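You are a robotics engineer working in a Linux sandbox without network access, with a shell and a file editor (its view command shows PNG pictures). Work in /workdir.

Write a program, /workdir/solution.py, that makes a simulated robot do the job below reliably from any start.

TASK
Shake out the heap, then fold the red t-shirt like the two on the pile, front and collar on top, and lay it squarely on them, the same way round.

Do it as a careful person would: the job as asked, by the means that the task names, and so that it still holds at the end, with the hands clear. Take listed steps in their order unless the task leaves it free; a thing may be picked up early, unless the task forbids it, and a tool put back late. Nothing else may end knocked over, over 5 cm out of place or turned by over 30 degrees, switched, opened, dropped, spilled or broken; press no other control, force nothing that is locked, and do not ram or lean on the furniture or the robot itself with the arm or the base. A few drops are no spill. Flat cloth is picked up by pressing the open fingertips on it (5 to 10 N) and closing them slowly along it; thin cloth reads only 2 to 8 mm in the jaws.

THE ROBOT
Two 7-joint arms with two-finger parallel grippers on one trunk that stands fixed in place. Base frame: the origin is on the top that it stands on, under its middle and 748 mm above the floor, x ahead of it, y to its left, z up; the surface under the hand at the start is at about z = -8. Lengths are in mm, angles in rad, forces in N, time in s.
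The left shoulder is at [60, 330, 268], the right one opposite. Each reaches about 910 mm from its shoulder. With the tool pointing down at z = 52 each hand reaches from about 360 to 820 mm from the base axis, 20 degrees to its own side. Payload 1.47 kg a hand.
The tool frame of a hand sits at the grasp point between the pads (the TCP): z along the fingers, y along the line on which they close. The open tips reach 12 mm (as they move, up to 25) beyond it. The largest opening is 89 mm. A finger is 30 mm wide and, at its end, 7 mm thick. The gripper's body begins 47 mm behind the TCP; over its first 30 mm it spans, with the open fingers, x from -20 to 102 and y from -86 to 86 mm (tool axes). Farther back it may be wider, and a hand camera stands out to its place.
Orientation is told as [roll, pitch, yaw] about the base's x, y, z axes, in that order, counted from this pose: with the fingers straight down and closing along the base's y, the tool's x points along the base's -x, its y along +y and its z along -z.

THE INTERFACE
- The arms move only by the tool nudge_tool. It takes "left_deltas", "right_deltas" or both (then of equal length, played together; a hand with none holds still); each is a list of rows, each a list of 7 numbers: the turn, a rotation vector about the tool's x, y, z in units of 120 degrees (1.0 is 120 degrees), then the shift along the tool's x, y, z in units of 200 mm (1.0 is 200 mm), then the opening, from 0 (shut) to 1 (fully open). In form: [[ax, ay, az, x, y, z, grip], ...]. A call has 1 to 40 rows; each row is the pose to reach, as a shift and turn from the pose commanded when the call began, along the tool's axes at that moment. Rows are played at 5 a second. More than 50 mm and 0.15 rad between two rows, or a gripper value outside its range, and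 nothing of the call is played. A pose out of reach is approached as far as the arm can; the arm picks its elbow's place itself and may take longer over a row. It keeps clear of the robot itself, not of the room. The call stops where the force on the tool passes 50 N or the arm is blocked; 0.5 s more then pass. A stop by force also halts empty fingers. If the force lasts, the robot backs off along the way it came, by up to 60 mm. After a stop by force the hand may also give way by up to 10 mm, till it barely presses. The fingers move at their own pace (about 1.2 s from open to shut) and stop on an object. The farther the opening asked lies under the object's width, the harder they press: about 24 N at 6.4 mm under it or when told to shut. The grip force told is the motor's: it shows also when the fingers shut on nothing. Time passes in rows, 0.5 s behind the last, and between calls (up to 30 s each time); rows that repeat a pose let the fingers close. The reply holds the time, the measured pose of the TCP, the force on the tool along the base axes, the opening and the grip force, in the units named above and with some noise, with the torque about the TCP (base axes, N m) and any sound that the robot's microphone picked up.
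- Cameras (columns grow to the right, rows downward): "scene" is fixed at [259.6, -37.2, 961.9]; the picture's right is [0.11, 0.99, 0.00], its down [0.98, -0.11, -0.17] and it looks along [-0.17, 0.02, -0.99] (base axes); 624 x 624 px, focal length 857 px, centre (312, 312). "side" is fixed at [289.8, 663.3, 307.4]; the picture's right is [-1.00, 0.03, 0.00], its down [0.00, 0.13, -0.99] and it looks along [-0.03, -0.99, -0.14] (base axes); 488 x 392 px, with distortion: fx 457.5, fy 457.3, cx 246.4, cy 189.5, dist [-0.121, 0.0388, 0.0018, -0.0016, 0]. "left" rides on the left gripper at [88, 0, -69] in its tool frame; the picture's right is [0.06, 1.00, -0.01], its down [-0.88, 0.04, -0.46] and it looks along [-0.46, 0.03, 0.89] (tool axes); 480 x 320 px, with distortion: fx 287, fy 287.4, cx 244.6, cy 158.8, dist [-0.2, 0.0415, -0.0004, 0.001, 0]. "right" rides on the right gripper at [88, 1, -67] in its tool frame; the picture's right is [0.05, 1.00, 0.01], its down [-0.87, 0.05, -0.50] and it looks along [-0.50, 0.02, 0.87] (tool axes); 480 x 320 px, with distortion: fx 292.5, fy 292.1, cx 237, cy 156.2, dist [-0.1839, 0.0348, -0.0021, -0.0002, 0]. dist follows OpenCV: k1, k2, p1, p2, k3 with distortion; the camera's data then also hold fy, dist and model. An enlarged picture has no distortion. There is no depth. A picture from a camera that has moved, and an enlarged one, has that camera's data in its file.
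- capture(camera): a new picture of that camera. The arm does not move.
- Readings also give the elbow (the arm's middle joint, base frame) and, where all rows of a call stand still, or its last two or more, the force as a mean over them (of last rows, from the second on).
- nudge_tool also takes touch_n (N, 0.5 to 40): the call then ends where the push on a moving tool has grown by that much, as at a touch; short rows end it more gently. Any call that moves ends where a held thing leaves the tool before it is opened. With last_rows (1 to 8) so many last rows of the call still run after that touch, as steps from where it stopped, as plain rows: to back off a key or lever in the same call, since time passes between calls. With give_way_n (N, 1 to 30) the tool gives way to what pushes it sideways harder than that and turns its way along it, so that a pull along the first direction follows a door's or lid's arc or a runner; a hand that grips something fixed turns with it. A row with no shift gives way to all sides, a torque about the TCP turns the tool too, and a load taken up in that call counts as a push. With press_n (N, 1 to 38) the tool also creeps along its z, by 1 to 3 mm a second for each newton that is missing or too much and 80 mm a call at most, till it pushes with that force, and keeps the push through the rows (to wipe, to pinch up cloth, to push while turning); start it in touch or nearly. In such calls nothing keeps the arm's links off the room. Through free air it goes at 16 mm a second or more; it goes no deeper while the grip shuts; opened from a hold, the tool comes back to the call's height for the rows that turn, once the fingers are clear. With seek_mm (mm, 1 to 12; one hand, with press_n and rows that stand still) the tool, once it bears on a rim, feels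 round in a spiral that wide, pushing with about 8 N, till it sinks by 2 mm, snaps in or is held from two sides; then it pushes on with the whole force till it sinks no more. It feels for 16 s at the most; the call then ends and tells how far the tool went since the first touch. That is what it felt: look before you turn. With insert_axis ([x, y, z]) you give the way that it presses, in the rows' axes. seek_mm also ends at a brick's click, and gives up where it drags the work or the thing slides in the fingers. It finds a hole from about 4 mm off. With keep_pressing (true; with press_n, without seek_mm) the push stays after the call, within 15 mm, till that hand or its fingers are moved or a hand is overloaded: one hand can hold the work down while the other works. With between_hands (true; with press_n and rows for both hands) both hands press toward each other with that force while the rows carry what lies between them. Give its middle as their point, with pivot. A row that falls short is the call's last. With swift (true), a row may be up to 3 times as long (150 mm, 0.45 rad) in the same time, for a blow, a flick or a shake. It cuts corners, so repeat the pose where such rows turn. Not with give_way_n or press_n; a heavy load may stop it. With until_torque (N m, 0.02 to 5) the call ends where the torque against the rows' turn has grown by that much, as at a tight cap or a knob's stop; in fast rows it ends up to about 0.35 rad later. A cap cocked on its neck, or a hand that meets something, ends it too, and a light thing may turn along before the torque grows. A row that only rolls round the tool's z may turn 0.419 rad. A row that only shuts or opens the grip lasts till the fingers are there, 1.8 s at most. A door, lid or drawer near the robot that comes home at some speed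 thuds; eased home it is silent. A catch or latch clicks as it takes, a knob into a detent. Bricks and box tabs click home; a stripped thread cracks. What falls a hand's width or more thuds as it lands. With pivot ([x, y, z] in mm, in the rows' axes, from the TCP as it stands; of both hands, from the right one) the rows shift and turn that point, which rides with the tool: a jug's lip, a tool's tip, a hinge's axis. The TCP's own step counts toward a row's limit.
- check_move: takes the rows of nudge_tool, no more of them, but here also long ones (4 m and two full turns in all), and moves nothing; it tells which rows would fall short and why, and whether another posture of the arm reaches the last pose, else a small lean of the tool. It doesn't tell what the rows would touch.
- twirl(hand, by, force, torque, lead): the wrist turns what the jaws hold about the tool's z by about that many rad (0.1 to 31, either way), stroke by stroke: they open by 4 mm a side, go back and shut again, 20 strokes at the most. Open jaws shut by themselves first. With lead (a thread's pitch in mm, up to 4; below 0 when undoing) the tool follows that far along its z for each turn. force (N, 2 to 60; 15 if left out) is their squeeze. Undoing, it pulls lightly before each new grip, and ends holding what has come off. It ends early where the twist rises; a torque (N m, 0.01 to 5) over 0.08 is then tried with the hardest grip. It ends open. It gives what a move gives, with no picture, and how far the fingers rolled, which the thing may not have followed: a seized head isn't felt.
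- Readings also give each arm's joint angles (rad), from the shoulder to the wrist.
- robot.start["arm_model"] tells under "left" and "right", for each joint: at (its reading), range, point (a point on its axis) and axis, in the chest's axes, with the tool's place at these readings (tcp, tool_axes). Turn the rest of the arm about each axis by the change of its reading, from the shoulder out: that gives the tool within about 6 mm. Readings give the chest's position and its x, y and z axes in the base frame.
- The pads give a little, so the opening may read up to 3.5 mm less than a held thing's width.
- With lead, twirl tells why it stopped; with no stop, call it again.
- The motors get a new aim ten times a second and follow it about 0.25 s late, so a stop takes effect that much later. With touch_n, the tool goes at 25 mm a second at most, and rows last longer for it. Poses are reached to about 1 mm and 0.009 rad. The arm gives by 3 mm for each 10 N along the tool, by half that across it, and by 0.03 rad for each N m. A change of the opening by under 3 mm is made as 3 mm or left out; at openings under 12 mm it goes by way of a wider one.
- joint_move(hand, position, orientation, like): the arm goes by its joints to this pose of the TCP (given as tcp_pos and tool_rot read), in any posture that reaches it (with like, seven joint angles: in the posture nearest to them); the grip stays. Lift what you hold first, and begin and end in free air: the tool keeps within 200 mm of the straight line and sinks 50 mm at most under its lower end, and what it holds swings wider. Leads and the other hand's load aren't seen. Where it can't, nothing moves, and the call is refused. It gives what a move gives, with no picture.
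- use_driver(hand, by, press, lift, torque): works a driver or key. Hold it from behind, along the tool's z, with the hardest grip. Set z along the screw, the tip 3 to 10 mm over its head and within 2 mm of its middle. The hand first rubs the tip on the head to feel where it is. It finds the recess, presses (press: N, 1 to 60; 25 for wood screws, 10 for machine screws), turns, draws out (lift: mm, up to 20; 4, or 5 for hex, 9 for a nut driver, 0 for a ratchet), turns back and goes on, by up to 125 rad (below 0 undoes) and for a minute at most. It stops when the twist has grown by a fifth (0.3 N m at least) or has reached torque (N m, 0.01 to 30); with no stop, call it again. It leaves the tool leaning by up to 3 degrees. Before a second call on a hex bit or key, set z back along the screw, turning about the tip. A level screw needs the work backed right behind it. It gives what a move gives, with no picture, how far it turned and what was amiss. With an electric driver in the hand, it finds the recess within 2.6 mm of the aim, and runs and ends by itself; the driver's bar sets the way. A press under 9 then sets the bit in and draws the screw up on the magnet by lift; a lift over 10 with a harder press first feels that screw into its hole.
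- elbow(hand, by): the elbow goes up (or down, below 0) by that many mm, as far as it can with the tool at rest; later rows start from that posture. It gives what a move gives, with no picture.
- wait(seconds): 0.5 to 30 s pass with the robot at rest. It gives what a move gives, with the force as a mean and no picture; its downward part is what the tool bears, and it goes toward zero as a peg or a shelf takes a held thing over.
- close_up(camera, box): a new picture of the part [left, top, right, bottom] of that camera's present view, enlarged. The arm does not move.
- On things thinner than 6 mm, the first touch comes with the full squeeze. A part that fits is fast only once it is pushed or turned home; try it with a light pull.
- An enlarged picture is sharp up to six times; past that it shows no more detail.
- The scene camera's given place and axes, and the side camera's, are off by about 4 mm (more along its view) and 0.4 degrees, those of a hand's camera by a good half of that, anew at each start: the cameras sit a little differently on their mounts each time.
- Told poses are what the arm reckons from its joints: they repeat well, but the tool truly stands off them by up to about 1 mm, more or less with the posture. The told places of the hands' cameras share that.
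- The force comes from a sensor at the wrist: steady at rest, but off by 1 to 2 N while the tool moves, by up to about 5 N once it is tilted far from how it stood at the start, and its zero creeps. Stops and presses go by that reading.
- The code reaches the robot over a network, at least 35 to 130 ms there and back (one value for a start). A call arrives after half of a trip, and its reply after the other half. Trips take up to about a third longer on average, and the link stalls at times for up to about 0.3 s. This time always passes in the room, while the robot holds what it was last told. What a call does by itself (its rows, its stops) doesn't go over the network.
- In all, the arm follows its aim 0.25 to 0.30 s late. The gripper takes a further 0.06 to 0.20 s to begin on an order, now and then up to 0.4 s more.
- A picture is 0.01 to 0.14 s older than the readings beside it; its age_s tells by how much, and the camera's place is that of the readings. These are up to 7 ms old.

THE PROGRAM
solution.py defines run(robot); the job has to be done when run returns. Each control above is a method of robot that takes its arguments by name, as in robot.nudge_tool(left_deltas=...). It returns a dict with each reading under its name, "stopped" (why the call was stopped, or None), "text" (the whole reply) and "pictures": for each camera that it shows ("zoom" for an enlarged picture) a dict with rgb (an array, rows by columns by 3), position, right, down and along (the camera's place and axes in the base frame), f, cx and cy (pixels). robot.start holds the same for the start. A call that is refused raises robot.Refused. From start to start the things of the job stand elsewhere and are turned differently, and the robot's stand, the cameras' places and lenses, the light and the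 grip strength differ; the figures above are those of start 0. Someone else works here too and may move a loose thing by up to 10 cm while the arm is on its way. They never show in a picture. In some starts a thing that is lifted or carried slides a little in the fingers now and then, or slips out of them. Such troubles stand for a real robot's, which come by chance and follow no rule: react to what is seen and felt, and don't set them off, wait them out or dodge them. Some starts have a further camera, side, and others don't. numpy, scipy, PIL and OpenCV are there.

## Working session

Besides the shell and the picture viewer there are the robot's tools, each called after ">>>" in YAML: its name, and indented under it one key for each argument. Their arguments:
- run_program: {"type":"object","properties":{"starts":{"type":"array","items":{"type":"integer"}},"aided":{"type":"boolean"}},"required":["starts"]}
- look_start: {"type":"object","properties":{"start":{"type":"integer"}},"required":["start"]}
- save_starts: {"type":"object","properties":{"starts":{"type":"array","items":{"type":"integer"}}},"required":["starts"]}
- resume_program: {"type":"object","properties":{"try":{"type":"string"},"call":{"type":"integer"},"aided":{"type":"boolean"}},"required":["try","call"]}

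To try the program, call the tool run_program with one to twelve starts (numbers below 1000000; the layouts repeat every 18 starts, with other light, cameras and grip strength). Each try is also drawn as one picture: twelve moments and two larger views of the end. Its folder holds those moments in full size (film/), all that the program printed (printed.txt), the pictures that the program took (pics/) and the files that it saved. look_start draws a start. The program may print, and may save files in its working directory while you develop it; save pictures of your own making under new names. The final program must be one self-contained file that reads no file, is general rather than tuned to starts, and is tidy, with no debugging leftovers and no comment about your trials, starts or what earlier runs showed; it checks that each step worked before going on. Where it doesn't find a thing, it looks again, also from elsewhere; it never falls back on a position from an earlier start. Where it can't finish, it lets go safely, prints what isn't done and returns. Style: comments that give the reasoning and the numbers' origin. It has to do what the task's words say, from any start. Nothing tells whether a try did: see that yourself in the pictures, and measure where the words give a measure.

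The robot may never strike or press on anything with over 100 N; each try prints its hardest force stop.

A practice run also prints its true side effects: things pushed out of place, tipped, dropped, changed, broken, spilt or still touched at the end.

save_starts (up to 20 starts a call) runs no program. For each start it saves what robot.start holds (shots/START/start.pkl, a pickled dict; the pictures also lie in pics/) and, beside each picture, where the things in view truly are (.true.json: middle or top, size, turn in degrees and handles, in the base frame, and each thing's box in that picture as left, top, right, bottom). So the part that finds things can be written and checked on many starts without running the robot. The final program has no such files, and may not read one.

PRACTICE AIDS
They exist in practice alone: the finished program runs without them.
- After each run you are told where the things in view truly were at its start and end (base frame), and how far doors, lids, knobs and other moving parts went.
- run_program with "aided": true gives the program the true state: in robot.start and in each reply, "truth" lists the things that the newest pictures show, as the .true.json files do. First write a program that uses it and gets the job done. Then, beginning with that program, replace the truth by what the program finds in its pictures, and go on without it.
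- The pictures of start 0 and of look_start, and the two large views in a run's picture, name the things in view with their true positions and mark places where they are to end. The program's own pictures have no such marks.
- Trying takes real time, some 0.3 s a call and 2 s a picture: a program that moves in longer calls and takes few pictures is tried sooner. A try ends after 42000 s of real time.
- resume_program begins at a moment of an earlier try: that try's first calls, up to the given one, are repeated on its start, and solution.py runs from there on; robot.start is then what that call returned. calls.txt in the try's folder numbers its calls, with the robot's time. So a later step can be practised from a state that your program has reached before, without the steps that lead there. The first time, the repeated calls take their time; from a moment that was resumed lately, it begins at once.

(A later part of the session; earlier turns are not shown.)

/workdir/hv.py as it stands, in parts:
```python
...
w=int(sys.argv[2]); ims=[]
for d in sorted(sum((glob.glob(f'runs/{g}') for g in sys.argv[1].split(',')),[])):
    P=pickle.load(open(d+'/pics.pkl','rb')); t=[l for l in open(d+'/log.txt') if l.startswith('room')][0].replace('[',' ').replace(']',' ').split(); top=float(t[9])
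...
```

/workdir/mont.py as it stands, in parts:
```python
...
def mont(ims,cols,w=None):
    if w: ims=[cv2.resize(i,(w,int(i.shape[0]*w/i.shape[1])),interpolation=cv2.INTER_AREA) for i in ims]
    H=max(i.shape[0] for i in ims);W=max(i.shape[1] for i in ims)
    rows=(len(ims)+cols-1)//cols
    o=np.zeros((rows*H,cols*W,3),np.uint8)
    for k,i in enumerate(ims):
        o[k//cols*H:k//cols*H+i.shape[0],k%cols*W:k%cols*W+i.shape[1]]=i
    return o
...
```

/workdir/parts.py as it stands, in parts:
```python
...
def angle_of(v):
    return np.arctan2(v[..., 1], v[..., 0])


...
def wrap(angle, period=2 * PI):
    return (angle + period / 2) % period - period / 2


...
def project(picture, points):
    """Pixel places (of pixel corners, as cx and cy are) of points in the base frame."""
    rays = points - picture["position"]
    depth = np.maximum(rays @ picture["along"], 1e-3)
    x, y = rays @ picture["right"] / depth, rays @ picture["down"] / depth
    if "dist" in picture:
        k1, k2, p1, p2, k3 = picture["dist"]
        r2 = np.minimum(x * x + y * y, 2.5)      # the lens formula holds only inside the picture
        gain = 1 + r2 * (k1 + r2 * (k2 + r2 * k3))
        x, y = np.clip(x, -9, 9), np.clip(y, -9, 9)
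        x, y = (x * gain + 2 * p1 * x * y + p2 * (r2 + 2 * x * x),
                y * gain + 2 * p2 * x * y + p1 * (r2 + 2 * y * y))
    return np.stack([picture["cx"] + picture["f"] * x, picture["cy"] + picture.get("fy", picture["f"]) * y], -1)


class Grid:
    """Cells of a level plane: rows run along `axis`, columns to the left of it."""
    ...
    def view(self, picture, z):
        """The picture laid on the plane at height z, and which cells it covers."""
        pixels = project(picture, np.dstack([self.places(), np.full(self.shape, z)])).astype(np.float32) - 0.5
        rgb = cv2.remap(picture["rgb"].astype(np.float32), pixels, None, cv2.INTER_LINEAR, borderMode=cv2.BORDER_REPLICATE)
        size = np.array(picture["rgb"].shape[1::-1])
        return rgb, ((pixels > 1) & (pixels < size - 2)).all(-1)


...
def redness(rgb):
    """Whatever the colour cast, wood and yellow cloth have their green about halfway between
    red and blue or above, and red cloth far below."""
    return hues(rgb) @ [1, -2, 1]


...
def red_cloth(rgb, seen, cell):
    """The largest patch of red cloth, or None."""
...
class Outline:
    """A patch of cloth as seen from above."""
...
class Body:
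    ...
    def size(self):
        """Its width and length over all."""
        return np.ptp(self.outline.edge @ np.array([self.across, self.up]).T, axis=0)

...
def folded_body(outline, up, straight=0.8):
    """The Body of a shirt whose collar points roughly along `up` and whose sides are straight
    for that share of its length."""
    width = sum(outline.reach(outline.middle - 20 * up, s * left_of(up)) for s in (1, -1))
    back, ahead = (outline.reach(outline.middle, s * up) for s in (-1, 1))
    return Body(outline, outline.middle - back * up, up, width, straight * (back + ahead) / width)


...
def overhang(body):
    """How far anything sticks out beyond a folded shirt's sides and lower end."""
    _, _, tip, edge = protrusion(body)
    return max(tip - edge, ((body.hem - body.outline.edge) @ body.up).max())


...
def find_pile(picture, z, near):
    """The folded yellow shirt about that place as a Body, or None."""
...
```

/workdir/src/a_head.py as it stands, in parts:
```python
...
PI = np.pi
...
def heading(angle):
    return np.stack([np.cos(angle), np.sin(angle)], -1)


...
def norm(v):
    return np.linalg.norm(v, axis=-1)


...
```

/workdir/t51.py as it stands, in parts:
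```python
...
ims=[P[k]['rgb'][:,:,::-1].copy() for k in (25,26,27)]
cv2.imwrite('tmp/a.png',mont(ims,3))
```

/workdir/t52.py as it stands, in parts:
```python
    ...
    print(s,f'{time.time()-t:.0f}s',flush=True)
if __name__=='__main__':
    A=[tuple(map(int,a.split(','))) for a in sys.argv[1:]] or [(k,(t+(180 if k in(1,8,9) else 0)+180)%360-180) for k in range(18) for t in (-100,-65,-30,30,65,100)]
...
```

>>> run_program:
  starts: [702,703,704,705,706,707,708,709,710,711,712,713]

```text
start 702: the program ran to its end; ended at 373 s after 168 calls; force stops 0; side effects: none; picture: runs/039_start702/film.png
truly, at the start (base frame, mm): red t-shirt middle [292.0, -71.0, 24.0], its own corners (two of the hem, then the upper outer ends) [[213.0, -69.0, -6.0], [286.0, -67.0, -6.0], [333.0, -174.0, -7.0], [244.0, 10.0, -7.0]], the middle of its top edge [374.0, -101.0, -3.0], 21% lying open; red banana plug middle [386.0, -384.0, -2.0], turned -71.0 degrees; red banana plug middle [291.0, -321.0, -2.0], turned -57.0 degrees; blue banana plug middle [390.0, -551.0, -2.0], turned -64.0 degrees; red patch lead middle [261.0, -406.0, -5.0]; wiring chart middle [647.0, -643.0, 125.0], turned -84.0 degrees; folded yellow t-shirt middle [295.0, 369.0, 22.0]
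truly, at the end (base frame, mm): red t-shirt middle [295.0, 371.0, 34.0], its own corners (two of the hem, then the upper outer ends) [[292.0, 490.0, 36.0], [373.0, 447.0, 36.0], [344.0, 373.0, 30.0], [260.0, 387.0, 34.0]], the middle of its top edge [346.0, 463.0, 33.0], 26% lying open; folded yellow t-shirt middle [295.0, 367.0, 16.0]; folded blue t-shirt middle [293.0, 377.0, 0.0]; blue banana plug middle [309.0, -474.0, -2.0], turned -50.0 degrees; blue patch lead middle [271.0, -569.0, -5.0]; red patch lead middle [261.0, -406.0, -5.0]; red banana plug middle [386.0, -384.0, -2.0], turned -71.0 degrees; red banana plug middle [291.0, -321.0, -2.0], turned -57.0 degrees
The red shirt lies folded on the pile.

start 703: the program ran to its end; ended at 295 s after 165 calls; force stops 0; side effects: none; picture: runs/039_start703/film.png
truly, at the start (base frame, mm): red t-shirt middle [157.0, 69.0, 32.0], its own corners (two of the hem, then the upper outer ends) [[237.0, 67.0, 1.0], [164.0, 65.0, 1.0], [116.0, 171.0, 1.0], [206.0, -13.0, 1.0]], the middle of its top edge [76.0, 98.0, 5.0], 21% lying open; folded yellow t-shirt middle [368.0, -347.0, 30.0]; folded blue t-shirt middle [363.0, -354.0, 10.0]
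truly, at the end (base frame, mm): red t-shirt middle [378.0, -345.0, 41.0], its own corners (two of the hem, then the upper outer ends) [[284.0, -380.0, 42.0], [300.0, -329.0, 32.0], [369.0, -301.0, 43.0], [342.0, -378.0, 42.0]], the middle of its top edge [262.0, -355.0, 43.0], 25% lying open; folded yellow t-shirt middle [371.0, -348.0, 23.0]; folded blue t-shirt middle [363.0, -354.0, 7.0]; blue banana plug middle [229.0, 478.0, 6.0], turned 87.0 degrees; red patch lead middle [259.0, 418.0, 3.0]; red banana plug middle [192.0, 395.0, 6.0], turned 136.0 degrees; red banana plug middle [150.0, 412.0, 6.0], turned 101.0 degrees
The red shirt lies folded on the pile.

start 704: the program ran to its end; ended at 368 s after 176 calls; force stops 0; side effects: none; picture: runs/039_start704/film.png
truly, at the start (base frame, mm): red t-shirt middle [357.0, 120.0, 24.0], its own corners (two of the hem, then the upper outer ends) [[278.0, 116.0, -7.0], [351.0, 123.0, -7.0], [406.0, 20.0, -7.0], [303.0, 197.0, -7.0]], the middle of its top edge [441.0, 96.0, -3.0], 20% lying open; red banana plug middle [415.0, -272.0, -2.0], turned -101.0 degrees; red banana plug middle [344.0, -275.0, -2.0], turned -22.0 degrees; folded yellow t-shirt middle [318.0, 461.0, 22.0]; red patch lead middle [299.0, -292.0, -6.0]; folded blue t-shirt middle [322.0, 468.0, 2.0]; blue banana plug middle [344.0, -372.0, -2.0], turned -93.0 degrees
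truly, at the end (base frame, mm): red t-shirt middle [317.0, 460.0, 34.0], its own corners (two of the hem, then the upper outer ends) [[414.0, 534.0, 35.0], [416.0, 434.0, 34.0], [343.0, 406.0, 37.0], [357.0, 491.0, 38.0]], the middle of its top edge [423.0, 476.0, 33.0], 25% lying open; folded yellow t-shirt middle [317.0, 461.0, 15.0]; folded blue t-shirt middle [322.0, 468.0, -1.0]; blue patch lead middle [244.0, -396.0, -5.0]; blue banana plug middle [341.0, -430.0, -2.0], turned -93.0 degrees; blue banana plug middle [344.0, -372.0, -2.0], turned -93.0 degrees
truly, parts that move: door bolt slides from 0 (shut) to 40 (open) mm: 0 at the start, 0 to 0 on the way, 0 at the end
The red shirt lies folded on the pile.

start 705: the program ran to its end; ended at 360 s after 175 calls; force stops 0; side effects: none; picture: runs/039_start705/film.png
truly, at the start (base frame, mm): red t-shirt middle [327.0, -50.0, 29.0], its own corners (two of the hem, then the upper outer ends) [[251.0, -27.0, -2.0], [321.0, -45.0, -2.0], [339.0, -160.0, -2.0], [301.0, 41.0, -2.0]], the middle of its top edge [398.0, -100.0, 2.0], 20% lying open; red banana plug middle [381.0, -450.0, 3.0], turned -76.0 degrees; red banana plug middle [387.0, -476.0, 3.0], turned -71.0 degrees; red patch lead middle [290.0, -492.0, 0.0]; blue banana plug middle [388.0, -532.0, 3.0], turned -88.0 degrees; folded yellow t-shirt middle [371.0, 284.0, 27.0]; folded blue t-shirt middle [375.0, 291.0, 7.0]
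truly, at the end (base frame, mm): red t-shirt middle [367.0, 296.0, 40.0], its own corners (two of the hem, then the upper outer ends) [[465.0, 324.0, 43.0], [468.0, 262.0, 40.0], [386.0, 270.0, 41.0], [378.0, 342.0, 42.0]], the middle of its top edge [479.0, 321.0, 39.0], 25% lying open; folded yellow t-shirt middle [370.0, 284.0, 22.0]; folded blue t-shirt middle [375.0, 291.0, 5.0]; red patch lead middle [290.0, -492.0, 0.0]; blue patch lead middle [291.0, -564.0, 0.0]; red banana plug middle [387.0, -476.0, 3.0], turned -71.0 degrees; red banana plug middle [381.0, -450.0, 3.0], turned -76.0 degrees; blue banana plug middle [388.0, -532.0, 3.0], turned -88.0 degrees; blue banana plug middle [390.0, -590.0, 3.0], turned -88.0 degrees
The red shirt lies folded on the pile.

start 706: the program ran to its end; ended at 327 s after 164 calls; force stops 0; side effects: none; picture: runs/039_start706/film.png
truly, at the start (base frame, mm): red t-shirt middle [355.0, -35.0, 22.0], its own corners (two of the hem, then the upper outer ends) [[285.0, -72.0, -8.0], [347.0, -35.0, -8.0], [441.0, -104.0, -8.0], [272.0, 12.0, -8.0]], the middle of its top edge [440.0, -20.0, -4.0], 20% lying open; folded yellow t-shirt middle [354.0, 171.0, 20.0]; folded blue t-shirt middle [358.0, 178.0, 0.0]; red banana plug middle [334.0, -396.0, -4.0], turned -42.0 degrees; red banana plug middle [357.0, -442.0, -4.0], turned -24.0 degrees; red patch lead middle [275.0, -485.0, -7.0]; blue banana plug middle [382.0, -532.0, -4.0], turned -89.0 degrees
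truly, at the end (base frame, mm): red t-shirt middle [348.0, 171.0, 32.0], its own corners (two of the hem, then the upper outer ends) [[443.0, 218.0, 34.0], [454.0, 161.0, 32.0], [399.0, 156.0, 29.0], [342.0, 213.0, 30.0]], the middle of its top edge [446.0, 182.0, 33.0], 23% lying open; folded yellow t-shirt middle [353.0, 172.0, 14.0]; folded blue t-shirt middle [358.0, 178.0, -2.0]; red patch lead middle [275.0, -485.0, -7.0]; red banana plug middle [334.0, -396.0, -4.0], turned -42.0 degrees
The red shirt lies folded on the pile.

start 707: the program ran to its end; ended at 331 s after 178 calls; force stops 0; side effects: none; picture: runs/039_start707/film.png
truly, at the start (base frame, mm): red t-shirt middle [367.0, 34.0, 31.0], its own corners (two of the hem, then the upper outer ends) [[289.0, 52.0, 1.0], [361.0, 39.0, 1.0], [385.0, -75.0, 0.0], [336.0, 123.0, 0.0]], the middle of its top edge [440.0, -12.0, 5.0], 21% lying open; red banana plug middle [352.0, -314.0, 5.0], turned -99.0 degrees; folded yellow t-shirt middle [419.0, 327.0, 29.0]; folded blue t-shirt middle [427.0, 329.0, 9.0]; red patch lead middle [234.0, -328.0, 2.0]
truly, at the end (base frame, mm): red t-shirt middle [419.0, 331.0, 42.0], its own corners (two of the hem, then the upper outer ends) [[508.0, 305.0, 38.0], [467.0, 255.0, 39.0], [399.0, 280.0, 45.0], [440.0, 337.0, 38.0]], the middle of its top edge [514.0, 285.0, 43.0], 24% lying open; folded yellow t-shirt middle [418.0, 328.0, 23.0]; folded blue t-shirt middle [427.0, 329.0, 7.0]; blue patch lead middle [228.0, -497.0, 2.0]; red banana plug middle [302.0, -393.0, 5.0], turned -100.0 degrees; red patch lead middle [234.0, -328.0, 2.0]
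The red shirt lies folded on the pile.

start 708: the program ran to its end; ended at 389 s after 193 calls; force stops 0; side effects: none; picture: runs/039_start708/film.png
truly, at the start (base frame, mm): red t-shirt middle [376.0, -197.0, 27.0], its own corners (two of the hem, then the upper outer ends) [[300.0, -175.0, -3.0], [371.0, -192.0, -3.0], [390.0, -307.0, -3.0], [349.0, -107.0, -3.0]], the middle of its top edge [447.0, -247.0, 1.0], 21% lying open; red banana plug middle [397.0, -528.0, 1.0], turned -96.0 degrees; red banana plug middle [383.0, -487.0, 2.0], turned -104.0 degrees; red patch lead middle [293.0, -496.0, -2.0]; blue banana plug middle [274.0, -571.0, 1.0], turned -36.0 degrees; blue banana plug middle [366.0, -643.0, 2.0], turned -50.0 degrees; folded yellow t-shirt middle [263.0, 139.0, 26.0]; folded blue t-shirt middle [269.0, 133.0, 6.0]; blue patch lead middle [253.0, -676.0, -2.0]
truly, at the end (base frame, mm): red t-shirt middle [267.0, 155.0, 38.0], its own corners (two of the hem, then the upper outer ends) [[287.0, 51.0, 41.0], [177.0, 77.0, 34.0], [217.0, 138.0, 43.0], [298.0, 148.0, 33.0]], the middle of its top edge [271.0, 40.0, 39.0], 27% lying open; folded yellow t-shirt middle [263.0, 142.0, 19.0]; folded blue t-shirt middle [269.0, 134.0, 3.0]; red patch lead middle [293.0, -496.0, -2.0]; blue banana plug middle [274.0, -571.0, 1.0], turned -36.0 degrees; red banana plug middle [383.0, -487.0, 2.0], turned -104.0 degrees; red banana plug middle [397.0, -528.0, 1.0], turned -96.0 degrees; blue patch lead middle [253.0, -676.0, -2.0]; blue banana plug middle [366.0, -643.0, 2.0], turned -50.0 degrees
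The red shirt lies folded on the pile.

start 709: the program ran to its end; ended at 371 s after 174 calls; force stops 0; side effects: none; picture: runs/039_start709/film.png
truly, at the start (base frame, mm): red t-shirt middle [328.0, -42.0, 29.0], its own corners (two of the hem, then the upper outer ends) [[251.0, -61.0, -1.0], [321.0, -40.0, -1.0], [394.0, -131.0, -2.0], [260.0, 24.0, -2.0]], the middle of its top edge [415.0, -50.0, 2.0], 20% lying open; folded yellow t-shirt middle [294.0, 311.0, 27.0]; folded blue t-shirt middle [299.0, 318.0, 7.0]; red banana plug middle [389.0, -391.0, 3.0], turned -101.0 degrees; red banana plug middle [356.0, -409.0, 3.0], turned -77.0 degrees; blue banana plug middle [405.0, -465.0, 3.0], turned -75.0 degrees; red patch lead middle [277.0, -391.0, 0.0]; blue banana plug middle [413.0, -526.0, 3.0], turned -112.0 degrees; blue patch lead middle [315.0, -512.0, 0.0]
truly, at the end (base frame, mm): red t-shirt middle [283.0, 313.0, 42.0], its own corners (two of the hem, then the upper outer ends) [[377.0, 341.0, 44.0], [378.0, 277.0, 42.0], [302.0, 305.0, 31.0], [327.0, 349.0, 43.0]], the middle of its top edge [396.0, 330.0, 41.0], 26% lying open; folded yellow t-shirt middle [293.0, 311.0, 22.0]; folded blue t-shirt middle [299.0, 318.0, 5.0]; blue patch lead middle [315.0, -512.0, 0.0]; red patch lead middle [277.0, -391.0, 0.0]; red banana plug middle [356.0, -409.0, 3.0], turned -77.0 degrees; red banana plug middle [389.0, -391.0, 3.0], turned -101.0 degrees; door bolt middle [603.0, 696.0, 477.0], slid to 0.0 (shut 0.0, open 40.0)
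truly, parts that move: door bolt slides from 0 (shut) to 40 (open) mm: 0 at the start, 0 to 0 on the way, 0 at the end
The red shirt lies folded on the pile.

start 710: the program ran to its end; ended at 338 s after 170 calls; force stops 0; side effects: none; picture: runs/039_start710/film.png
truly, at the start (base frame, mm): red t-shirt middle [196.0, 151.0, 24.0], its own corners (two of the hem, then the upper outer ends) [[275.0, 144.0, -6.0], [203.0, 147.0, -6.0], [161.0, 256.0, -7.0], [240.0, 67.0, -7.0]], the middle of its top edge [117.0, 185.0, -3.0], 21% lying open; red patch lead middle [234.0, 505.0, -5.0]; folded yellow t-shirt middle [286.0, -213.0, 22.0]; red banana plug middle [177.0, 461.0, -2.0], turned 87.0 degrees; folded blue t-shirt middle [280.0, -219.0, 2.0]; blue banana plug middle [169.0, 585.0, -2.0], turned 115.0 degrees; red banana plug middle [115.0, 490.0, -2.0], turned 111.0 degrees
truly, at the end (base frame, mm): red t-shirt middle [300.0, -220.0, 35.0], its own corners (two of the hem, then the upper outer ends) [[193.0, -232.0, 36.0], [207.0, -168.0, 34.0], [307.0, -180.0, 39.0], [285.0, -242.0, 30.0]], the middle of its top edge [190.0, -210.0, 34.0], 25% lying open; folded yellow t-shirt middle [288.0, -215.0, 16.0]; folded blue t-shirt middle [280.0, -219.0, 0.0]; red patch lead middle [234.0, 505.0, -5.0]; red banana plug middle [177.0, 461.0, -2.0], turned 87.0 degrees; blue banana plug middle [169.0, 585.0, -2.0], turned 115.0 degrees; red banana plug middle [115.0, 490.0, -2.0], turned 111.0 degrees; blue banana plug middle [115.0, 604.0, -2.0], turned 134.0 degrees
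truly, parts that move: door bolt slides from 0 (shut) to 40 (open) mm: 0 at the start, 0 to 0 on the way, 0 at the end
The red shirt lies folded on the pile.

start 711: the program ran to its end; ended at 365 s after 188 calls; force stops 0; side effects: none; picture: runs/039_start711/film.png
truly, at the start (base frame, mm): red t-shirt middle [286.0, 184.0, 29.0], its own corners (two of the hem, then the upper outer ends) [[365.0, 176.0, -1.0], [292.0, 180.0, -1.0], [253.0, 290.0, -2.0], [328.0, 100.0, -2.0]], the middle of its top edge [207.0, 220.0, 3.0], 21% lying open; red patch lead middle [288.0, 514.0, 0.0]; blue patch lead middle [329.0, 673.0, 0.0]
truly, at the end (base frame, mm): red t-shirt middle [179.0, -137.0, 40.0], its own corners (two of the hem, then the upper outer ends) [[85.0, -65.0, 39.0], [197.0, -55.0, 36.0], [235.0, -103.0, 41.0], [132.0, -125.0, 41.0]], the middle of its top edge [170.0, -13.0, 40.0], 27% lying open; folded yellow t-shirt middle [177.0, -126.0, 21.0]; folded blue t-shirt middle [170.0, -120.0, 5.0]; red patch lead middle [288.0, 514.0, 0.0]; red banana plug middle [167.0, 520.0, 3.0], turned 80.0 degrees
truly, parts that move: door bolt slides from 0 (shut) to 40 (open) mm: 0 at the start, 0 to 0 on the way, 0 at the end
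The red shirt lies folded on the pile.

start 712: the program ran to its end; ended at 557 s after 235 calls; force stops 0; side effects: none; picture: runs/039_start712/film.png
truly, at the start (base frame, mm): red t-shirt middle [178.0, -176.0, 28.0], its own corners (two of the hem, then the upper outer ends) [[102.0, -198.0, -3.0], [171.0, -174.0, -3.0], [248.0, -261.0, -3.0], [107.0, -113.0, -3.0]], the middle of its top edge [265.0, -179.0, 1.0], 20% lying open; blue banana plug middle [271.0, -560.0, 2.0], turned -40.0 degrees; red banana plug middle [262.0, -413.0, 2.0], turned -72.0 degrees; wiring chart middle [560.0, -751.0, 129.0], turned -83.0 degrees; blue banana plug middle [216.0, -597.0, 2.0], turned -20.0 degrees; red banana plug middle [194.0, -545.0, 2.0], turned -102.0 degrees; red patch lead middle [140.0, -463.0, -1.0]; blue patch lead middle [183.0, -646.0, -1.0]; folded yellow t-shirt middle [156.0, 158.0, 26.0]
truly, at the end (base frame, mm): red t-shirt middle [127.0, 160.0, 39.0], its own corners (two of the hem, then the upper outer ends) [[228.0, 208.0, 37.0], [233.0, 160.0, 40.0], [173.0, 107.0, 38.0], [122.0, 239.0, 39.0]], the middle of its top edge [237.0, 182.0, 37.0], 24% lying open; folded yellow t-shirt middle [155.0, 160.0, 20.0]; folded blue t-shirt middle [160.0, 166.0, 4.0]; red banana plug middle [194.0, -545.0, 2.0], turned -102.0 degrees; blue banana plug middle [271.0, -560.0, 2.0], turned -40.0 degrees; red banana plug middle [262.0, -413.0, 2.0], turned -72.0 degrees; blue banana plug middle [216.0, -597.0, 2.0], turned -20.0 degrees; red patch lead middle [140.0, -463.0, -1.0]; blue patch lead middle [183.0, -646.0, -1.0]
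The red shirt lies folded on the pile.

start 713: the program ran to its end; ended at 412 s after 190 calls; force stops 0; side effects: none; picture: runs/039_start713/film.png
truly, at the start (base frame, mm): red t-shirt middle [363.0, -182.0, 27.0], its own corners (two of the hem, then the upper outer ends) [[285.0, -192.0, -3.0], [357.0, -179.0, -3.0], [419.0, -278.0, -3.0], [304.0, -109.0, -3.0]], the middle of its top edge [448.0, -200.0, 1.0], 20% lying open; blue banana plug middle [358.0, -558.0, 1.0], turned -80.0 degrees; red banana plug middle [318.0, -507.0, 1.0], turned -82.0 degrees; red banana plug middle [322.0, -450.0, 1.0], turned -88.0 degrees; folded yellow t-shirt middle [269.0, 92.0, 25.0]; blue banana plug middle [340.0, -622.0, 1.0], turned -87.0 degrees; folded blue t-shirt middle [275.0, 98.0, 5.0]; blue patch lead middle [251.0, -594.0, -2.0]; red patch lead middle [222.0, -485.0, -2.0]; wiring chart middle [594.0, -816.0, 128.0], turned -92.0 degrees
truly, at the end (base frame, mm): red t-shirt middle [250.0, 100.0, 41.0], its own corners (two of the hem, then the upper outer ends) [[310.0, 143.0, 32.0], [319.0, 69.0, 34.0], [281.0, 66.0, 36.0], [270.0, 110.0, 33.0]], the middle of its top edge [384.0, 88.0, 37.0], 27% lying open; folded yellow t-shirt middle [269.0, 99.0, 19.0]; folded blue t-shirt middle [276.0, 105.0, 3.0]; red patch lead middle [222.0, -485.0, -2.0]; red banana plug middle [318.0, -507.0, 1.0], turned -82.0 degrees; red banana plug middle [322.0, -450.0, 1.0], turned -88.0 degrees; blue patch lead middle [251.0, -594.0, -2.0]; blue banana plug middle [358.0, -558.0, 1.0], turned -80.0 degrees; blue banana plug middle [340.0, -622.0, 1.0], turned -87.0 degrees
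The red shirt lies folded on the pile.
```

```bash
cd /workdir && export OMP_NUM_THREADS=1 && rm -rf tmp/src_039 && cp -r src tmp/src_039 && cp solution.py tmp/solution_039.py && head -c 500 runs/039_start712/pics/$(ls runs/039_start712/pics | grep zoom.json | tail -1) | tr -d ' \n'; echo; cat > fin2.py <<'E'
# fin2.py RUNGLOBS [w] [cols]: finals of final builds, from pics/
import sys,glob,json,cv2,numpy as np
from parts import *; from mont import mont
def load(f):
    p={k:(np.array(v,float) if isinstance(v,list) else v) for k,v in json.load(open(f)).items()}
    p['rgb']=cv2.imread(f[:-4]+'png')[:,:,::-1].copy(); return p
def centre(p,z):
    ray=p['along']+(240-p['cx'])/p['f']*p['right']+(160-p['cy'])/p['f']*p['down']; return (p['position']+ray*(z-p['position'][2])/ray[2])[:2]
def zooms(d): return [load(f) for f in sorted(glob.glob(d+'/pics/*_zoom.json'))]
if __name__=='__main__':
    from data import ZT
    w=int(sys.argv[2]) if len(sys.argv)>2 else 300; ims=[]
    for d in sorted(sum((glob.glob(f'runs/{g}') for g in sys.argv[1].split(',')),[])):
        n=int(d.split('start')[1].split('_')[0]); top=ZT[n%18]+34; Z=zooms(d)
        pp=[p for p in Z if np.median(redness(p['rgb'][130:190,210:270].astype(float)))<0.05][-1]
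        pile=find_pile(pp,top-8,centre(pp,top))
        k=max(i for i,p in enumerate(Z) if 320/p['f']*(p['position'][2]-top)<215); p=Z[k-1]
        g=Grid(pile.outline.middle,250); b=folded_body(Outline(g,red_cloth(*g.view(p,top+10),1.)),pile.up)
        ways=np.array([pile.up,-pile.up,pile.across,-pile.across]).T
        print(n,'edges',((b.outline.edge@ways).max(0)-(pile.outline.edge@ways).max(0)).round(),'size',(b.size()-pile.size()).round(),'turn',np.degrees(wrap(angle_of(b.up)-angle_of(pile.up))).round(),'out',round(overhang(b)))
        g=Grid(pile.outline.middle,150,300/(w-1),-pile.up); im=g.view(p,top+10)[0]
        im=cv2.resize(np.clip(im*min(2,235/np.percentile(im[w//3:2*w//3,w//3:2*w//3,0],90)),0,255).astype(np.uint8)[:,:,::-1].copy(),(w,w))
        cv2.polylines(im,[(((pile.outline.edge-g.origin)@g.axes.T/g.cell)[:,::-1]).round().astype(np.int32)],True,(0,255,0),1)
        cv2.putText(im,str(n),(3,14),0,.5,(255,255,255),1); ims.append(im)
    cv2.imwrite('tmp/a.png',mont(ims,int(sys.argv[3]) if len(sys.argv)>3 else 4))
E
timeout 300 python3 fin2.py '039_*'; tail -n +39 tmp/t52.txt | sed -E 's/\[0\. 0\.\]/-/g; s/ +/ /g; s/\.//g'
```

```text
{"position":[179.9,164.0,500.5],"right":[-0.1544,0.988,0.0043],"down":[0.988,0.1544,-0.0003],"along":[-0.001,0.0041,-1.0],"f":430.4,"cx":239.1,"cy":198.4,"age_s":0.114}
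702 edges [11. -6.  9. -4.] size [ 4. -2.] turn 3.0 out 2
703 edges [11.  1. -4. -4.] size [-8. 12.] turn -0.0 out 6
704 edges [12. -7.  1.  0.] size [1. 4.] turn 1.0 out 3
705 edges [ 13.  -8.   6. -15.] size [-9.  5.] turn 0.0 out 4
706 edges [ 1. -4. -1. -5.] size [-6. -8.] turn 3.0 out 5
707 edges [14. -2.  4. -5.] size [-8. 12.] turn 4.0 out 7
708 edges [5. 8. 4. 4.] size [10. 14.] turn -2.0 out 7
709 edges [10.  7.  6. -1.] size [ 4. 16.] turn 2.0 out 3
710 edges [ 0.  4.  3. -6.] size [-7.  3.] turn 3.0 out 3
711 edges [17.  8. -2.  2.] size [ 0. 25.] turn -0.0 out 5
712 edges [-6. 19. -1. -4.] size [-7. 10.] turn 2.0 out 6
713 edges [13. 10.  4. -1.] size [ 3. 24.] turn -1.0 out 5
6 dir 30 by - stack 30 open 11 spread 120 fold [ 7 33 13 34] crowd 0 -100 by2 - carry 34 67s
6 dir -30 by - stack 23 open 11 spread 168 fold [35 33 9 35] crowd 0 -130 by2 - carry 35 79s
6 dir 65 by - stack 12 open 18 spread 109 fold [10 16 8 22] crowd 0 -110 by2 - carry 22 56s
6 dir 100 by - stack 11 open 31 spread 147 fold [ 7 48 24 27] crowd 0 -100 by2 - carry 27 181s
7 dir -100 by - stack 42 open 28 spread 121 fold [ 6 32 5 58] crowd 0 160 by2 - carry 58 193s
7 dir -65 by - stack 51 open 25 spread 109 fold [ 4 30 4 58] crowd 0 140 by2 - carry 58 94s
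7 dir -30 by - stack 40 open 15 spread 104 fold [ 5 35 5 47] crowd 0 -160 by2 - carry 47 86s
7 dir 30 by - stack 32 open 11 spread 90 fold [ 5 30 4 39] crowd 0 -150 by2 - carry 39 79s
7 dir 65 by - stack 43 open 18 spread 107 fold [ 5 35 5 51] crowd 0 -160 by2 - carry 51 92s
7 dir 100 by - stack 19 open 32 spread 95 fold [ 5 28 9 34] crowd 0 -90 by2 - carry 33 85s
8 dir 115 by - stack 41 open 27 spread 396 fold [106 57 10 59] crowd 8 60 by2 - carry 59 101s
8 dir 80 by - stack 32 open 39 spread 451 fold [ 10 54 24 150] crowd 12 70 by2 - carry 501 slide 108 - 03 -> 96 137s
8 dir 150 by - stack 12 open 20 spread 339 fold [40 50 13 70] crowd 23 60 by2 - carry 70 88s
8 dir -150 by - stack 11 open 20 spread 337 fold [10 60 20 52] crowd 20 70 by2 - carry 52 91s
8 dir -115 by - stack 23 open 29 spread 318 fold [10 53 30 40] crowd 6 70 by2 - carry 40 99s
9 dir 80 by - stack 42 open 24 spread 215 fold [14 15 9 50] crowd 34 -40 by2 - carry 50 113s
8 dir -80 by - stack 20 open 41 TWO spread 314 fold [11 54 47 39] crowd 1 70 by2 - carry 39 290s
9 dir 150 by - stack 22 open 8 spread 139 fold [ 5 27 7 32] crowd 21 10 by2 - carry 32 286s
9 dir 115 by - stack 44 open 15 spread 243 fold [11 16 10 53] crowd 0 -40 by2 - carry 53 402s
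9 dir -115 by - stack 19 open 17 spread 164 fold [ 4 52 7 36] crowd 0 50 by2 - carry 36 72s
9 dir -150 by - stack 17 open 11 spread 224 fold [10 55 39 33] crowd 1 40 by2 - carry 33 95s
9 dir -80 by - stack 21 open 28 TWO spread 134 fold [10 50 10 35] crowd 0 120 by2 - carry 35 123s
10 dir -100 by [180 0] stack 29 open 57 spread 732 fold [ 17 74 40 150] crowd 127 -70 by2 [180 0] carry 354 slide 102 [40 0] 00 -> 88 222s
10 dir -65 by - stack 58 open 87 spread 776 fold [ 19 51 109 104] crowd 4 -90 by2 - carry 104 182s
10 dir 30 by - stack 48 open 51 TWO spread 458 fold [ 14 144 28 97] crowd 21 -70 by2 - carry 97 130s
10 dir -30 by - stack 266 open 55 TWO spread 610 fold [ 15 74 34 150] crowd 37 -70 by2 - carry 1127 slide 405 - -09 -> 369 297s
10 dir 65 by - stack 35 open 60 TWO spread 451 fold [ 14 247 29 129] crowd 34 -60 by2 - carry 129 141s
10 dir 100 by [140 0] stack 9 open 74 TWO spread 434 fold [14 87 26 22] crowd 2 -70 by2 [140 0] carry 22 158s
11 dir -100 by - stack 23 open 44 TWO spread 418 fold [15 97 12 48] crowd 148 -30 by2 - carry 48 131s
11 dir -30 by - stack 19 open 38 spread 426 fold [123 57 12 30] crowd 56 -130 by2 - carry 30 101s
11 dir -65 by - stack 13 open 44 TWO spread 430 fold [48 51 11 28] crowd 32 -130 by2 - carry 28 185s
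11 dir 30 by - stack 26 open 25 spread 293 fold [33 47 13 26] crowd 55 -100 by2 - carry 26 101s
11 dir 65 by - stack 7 open 31 spread 261 fold [34 43 11 14] crowd 0 -110 by2 - carry 14 67s
12 dir -100 by - stack 30 open 37 spread 107 fold [ 8 34 5 45] crowd 0 -170 by2 - carry 45 54s
11 dir 100 by - stack 6 open 39 spread 350 fold [35 52 11 19] crowd 5 -120 by2 - carry 19 95s
12 dir -30 by - stack 16 open 14 spread 74 fold [ 7 31 5 24] crowd 0 170 by2 - carry 24 28s
12 dir -65 by - stack 22 open 23 spread 86 fold [ 7 34 6 30] crowd 0 -170 by2 - carry 30 57s
12 dir 30 by - stack 18 open 11 spread 75 fold [ 7 34 6 24] crowd 0 -170 by2 - carry 24 28s
12 dir 65 by - stack 22 open 18 spread 84 fold [ 6 36 5 29] crowd 0 -160 by2 - carry 29 46s
12 dir 100 by - stack 9 open 28 spread 123 fold [10 38 13 17] crowd 20 -90 by2 - carry 17 34s
13 dir -100 IMPOSSIBLE 49s
13 dir -65 by [ 240 -280] stack 12 open 32 spread 937 fold [ 68 126 9 259] crowd 23 180 by2 [ 280 -260] carry 27 213s
13 dir -30 by [ 260 -140] stack 15 open 28 spread 206 fold [14 60 17 25] crowd 0 -170 by2 [ 260 -140] carry 25 186s
13 dir 30 by [ 220 -240] stack 19 open 25 spread 622 fold [ 9 114 17 59] crowd 0 -90 by2 [ 220 -220] carry 36 188s
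13 dir 65 by [ 200 -160] stack 29 open 35 spread 223 fold [13 89 11 37] crowd 0 160 by2 [ 280 -200] carry 32 182s
14 dir -100 by - stack 26 open 46 spread 140 fold [ 4 47 8 41] crowd 0 -10 by2 - carry 41 41s
14 dir -65 by - stack 19 open 59 spread 255 fold [ 9 40 9 150] crowd 0 0 by2 - carry 767 slide 245 - 03 -> 233 108s
14 dir -30 by - stack 22 open 45 spread 193 fold [ 5 69 11 34] crowd 71 170 by2 - carry 34 45s
13 dir 100 by [ 200 -300] stack 9 open 59 TWO spread 651 fold [ 13 39 17 409] crowd 0 -80 by2 [ 140 -220] carry 31 215s
14 dir 30 by - stack 27 open 33 spread 138 fold [ 9 29 5 34] crowd 2 -150 by2 - carry 34 39s
14 dir 65 by - stack 18 open 26 spread 200 fold [ 9 38 6 40] crowd 84 -160 by2 - carry 40 52s
14 dir 100 by - stack 12 open 33 TWO spread 108 fold [ 5 41 11 23] crowd 0 -10 by2 - carry 23 87s
15 dir -100 by - stack 29 open 39 spread 126 fold [ 5 29 5 46] crowd 0 130 by2 - carry 46 90s
15 dir -65 by - stack 31 open 30 spread 125 fold [ 7 49 7 41] crowd 0 -150 by2 - carry 41 95s
15 dir -30 by - stack 18 open 19 spread 101 fold [ 5 30 5 29] crowd 0 130 by2 - carry 29 85s
15 dir 30 by - stack 25 open 16 spread 104 fold [ 6 45 6 33] crowd 0 -150 by2 - carry 33 85s
15 dir 65 by - stack 27 open 23 spread 120 fold [ 7 52 8 39] crowd 0 -150 by2 - carry 39 92s
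15 dir 100 by - stack 11 open 41 spread 86 fold [ 8 19 12 21] crowd 0 -90 by2 - carry 21 34s
16 dir -65 by - stack 9 open 21 spread 130 fold [ 8 50 11 28] crowd 0 180 by2 - carry 28 32s
16 dir -100 by - stack 13 open 32 spread 182 fold [ 7 61 13 35] crowd 49 170 by2 - carry 35 58s
16 dir -30 by - stack 10 open 13 spread 93 fold [ 8 47 9 18] crowd 0 170 by2 - carry 18 28s
16 dir 30 by - stack 16 open 12 spread 119 fold [ 8 33 13 32] crowd 3 -100 by2 - carry 32 43s
16 dir 65 by - stack 11 open 21 spread 134 fold [12 43 15 27] crowd 0 180 by2 - carry 27 42s
16 dir 100 by - stack 7 open 36 spread 113 fold [ 8 35 14 19] crowd 8 -100 by2 - carry 19 27s
17 dir -100 by - stack 26 open 38 spread 156 fold [ 9 47 6 55] crowd 0 -160 by2 - carry 55 51s
17 dir -65 by - stack 25 open 26 spread 123 fold [11 50 8 33] crowd 0 -170 by2 - carry 33 52s
17 dir -30 by - stack 20 open 17 spread 107 fold [10 43 8 28] crowd 0 170 by2 - carry 28 46s
17 dir 30 by - stack 21 open 13 spread 96 fold [ 6 40 6 29] crowd 0 -150 by2 - carry 29 52s
17 dir 100 by - stack 9 open 35 spread 122 fold [ 7 46 12 22] crowd 0 -90 by2 - carry 22 29s
17 dir 65 by - stack 23 open 20 spread 120 fold [10 46 9 35] crowd 0 170 by2 - carry 35 50s
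```

View /workdir/tmp/a.png

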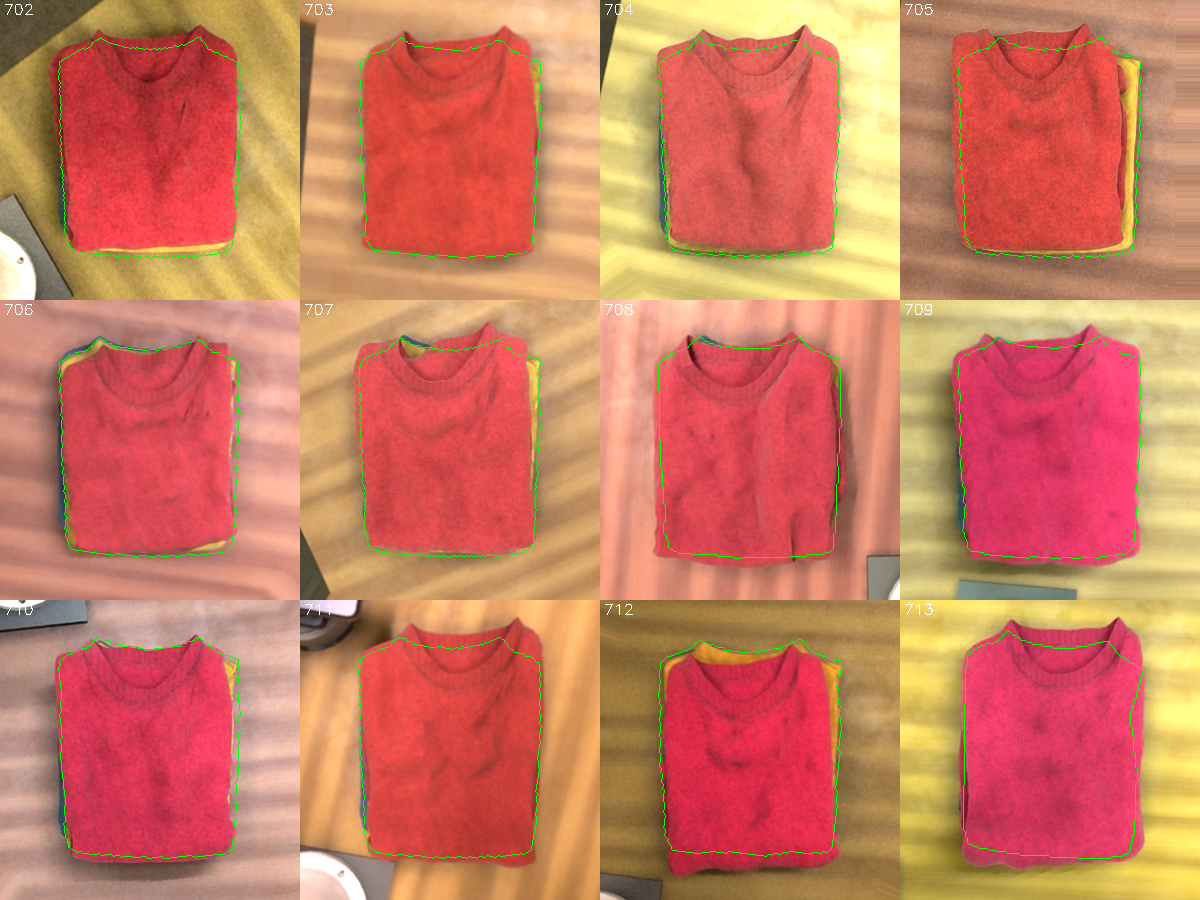

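```bash
cd /workdir && export OMP_NUM_THREADS=1 && cat > t53.py <<'E'
# lengths by stage, from pics/
from fin2 import *; from data import ZT; import pickle,os
from multiprocessing import Pool
def f(d):
  try:
    n=int(d.split('start')[1].split('_')[0]); lev=ZT[n%18]; top=lev+34; F=sorted(glob.glob(d+'/pics/*_zoom.json')); Z=[load(x) for x in F]
    Y=[i for i,p in enumerate(Z) if np.median(redness(p['rgb'][130:190,210:270].astype(float)))<0.05]
    j=Y[-1]; pile=find_pile(Z[j],top-8,centre(Z[j],top))
    on=[i for i in range(j+1,len(Z)) if norm(centre(Z[i],top)-pile.outline.middle)<45]
    def body(i,z,up=None):
        g=Grid(centre(Z[i],z),300); o=Outline(g,red_cloth(*g.view(Z[i],z),1.))
        if up is not None: return folded_body(o,up)
        _,size,a=cv2.minAreaRect(o.edge.astype(np.float32)); a=np.radians(a)+(PI/2 if size[1]>size[0] else 0)
        return min((folded_body(o,heading(a+k*PI)) for k in (0,1)),key=lambda b:b.roughness)
    s=j
    while s in Y: s-=1
    strip=body(s,lev+7); pk=body(on[0]-1,lev+12,strip.up)
    k=max(i for i in on if i+1<len(Z) and 320/Z[i+1]['f']*(Z[i+1]['position'][2]-top)<215)
    ways=np.array([pile.up,-pile.up]).T; e=lambda b:((b.outline.edge@ways).max(0)-(pile.outline.edge@ways).max(0)).round().astype(int)
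    a,b=body(on[0],top+10,pile.up),body(k,top+10,pile.up)
    return dict(n=n,L=n%18,pile=round(pile.length),psz=round(pile.size()[1]),strip=round(strip.length),pk=round(pk.length),pksz=round(pk.size()[1]),first=round(a.size()[1]),flen=round(a.length),e0=e(a),e1=e(b),turn=round(np.degrees(wrap(angle_of(pile.up)-angle_of(-pk.up)))))
  except Exception as x: return None
if __name__=='__main__':
    R=[r for r in Pool(2).map(f,sorted(sum((glob.glob(f'runs/{g}') for g in sys.argv[1].split(',')),[]))) if r]
    print(*R[0].keys(),'gain')
    for r in sorted(R,key=lambda r:r['first']-r['psz']): print(*r.values(),r['first']-r['pksz'])
    for k in ('pile','psz','strip','pk','pksz','first','flen'): print(k,np.mean([r[k] for r in R]).round(1),np.std([r[k] for r in R]).round(1),end='; ')
E
timeout 550 python3 t53.py '033_*,037_*,038_*,039_*'
```

```text
n L pile psz strip pk pksz first flen e0 e1 turn gain
706 4 216 220 436 226 227 213 206 [ 1 -4] [ 1 -4] -5 -14
638 8 220 223 440 222 224 218 212 [ 2 -5] [ 1 -5] -70 -6
671 5 216 220 434 218 220 215 214 [-4 -2] [-4 -1] -21 -5
646 16 218 220 440 228 230 216 212 [ 3 -8] [ 3 -8] 16 -14
695 11 224 225 436 228 229 221 218 [ 2 -3] [ 1 -2] -90 -8
633 3 218 220 436 222 225 217 210 [ 5 -5] [ 5 -5] 16 -8
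629 17 220 223 436 224 226 221 212 [-2 18] [-3 18] -80 -5
617 5 220 222 438 234 244 221 220 [-1  0] [-1  0] -14 -23
624 12 218 220 440 232 237 219 216 [ 3 -4] [ 2 -4] 28 -18
626 14 216 219 438 230 233 218 212 [-11  12] [-11  11] 8 -15
702 0 220 221 432 218 219 220 220 [11 -6] [11 -6] 50 1
619 7 218 220 440 228 234 220 212 [-15  14] [-16  14] 16 -14
678 12 216 221 432 226 227 221 218 [ 1 -3] [ 0 -2] 25 -6
667 1 218 219 434 222 226 220 218 [0 2] [3 0] 6 -6
710 8 218 222 434 222 224 225 220 [1 4] [1 4] -98 1
613 1 216 220 432 214 217 224 216 [ 6 -1] [ 6 -1] 3 7
704 2 218 219 436 222 225 223 218 [11 -7] [12 -7] 17 -2
705 3 218 221 432 218 220 225 220 [14 -8] [13 -7] 21 5
666 0 220 220 440 220 222 225 218 [8 3] [8 3] 46 3
679 13 210 215 432 222 224 220 214 [4 0] [3 0] 17 -4
634 4 220 222 436 218 220 228 220 [12 -3] [12 -2] -1 8
640 10 216 218 426 216 219 224 218 [5 1] [5 1] 46 5
614 2 218 220 428 218 221 227 220 [-5 16] [-6 16] 21 6
647 17 218 221 438 214 217 228 220 [5 2] [5 2] -77 11
673 7 216 218 436 216 218 225 218 [0 5] [1 5] -24 7
680 14 216 219 432 218 220 226 218 [-7 19] [-6 13] 9 6
612 0 220 222 440 214 216 232 226 [-5 15] [-5 15] 25 16
620 8 220 222 438 218 220 232 226 [-6 17] [-7 17] -75 12
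627 15 220 221 438 226 226 231 222 [8 4] [8 4] -30 5
636 6 220 222 438 218 221 232 228 [12 -1] [13 -2] -145 11
643 13 210 217 440 224 225 227 220 [4 6] [4 7] 14 2
639 9 228 230 432 218 220 241 236 [-8 18] [-8 17] -96 21
712 10 214 218 442 222 226 229 222 [-10  25] [-7 19] -86 3
681 15 218 219 440 224 228 231 222 [-5 16] [-1  8] -28 3
703 1 216 220 434 218 219 232 222 [11  1] [11  1] 1 13
707 5 218 220 436 212 216 232 220 [14 -2] [14 -2] -21 16
632 2 216 220 434 218 220 233 224 [ 4 10] [ 3 10] 19 13
708 6 220 221 438 224 226 234 230 [4 8] [5 8] -133 8
616 4 216 220 436 222 225 234 230 [-2 13] [ 1 11] 14 9
658 10 214 217 442 222 225 232 228 [ 2 16] [6 9] -87 7
677 11 224 224 436 224 228 239 234 [-1 12] [2 3] -94 11
675 9 222 224 440 220 227 240 236 [ 1 17] [ 4 11] -46 13
676 10 218 220 438 220 224 236 232 [11  8] [11  8] -91 12
709 7 220 223 442 218 223 240 236 [10  6] [11  6] 17 17
711 9 220 222 434 214 219 247 236 [17  8] [17  8] -44 28
713 11 226 227 434 210 219 254 246 [12 14] [13 10] -95 35
pile 218.3 3.3; psz 220.8 2.5; strip 436.2 3.6; pk 220.9 5.1; pksz 223.9 5.5; first 227.6 8.6; flen 221.7 8.2; 
```

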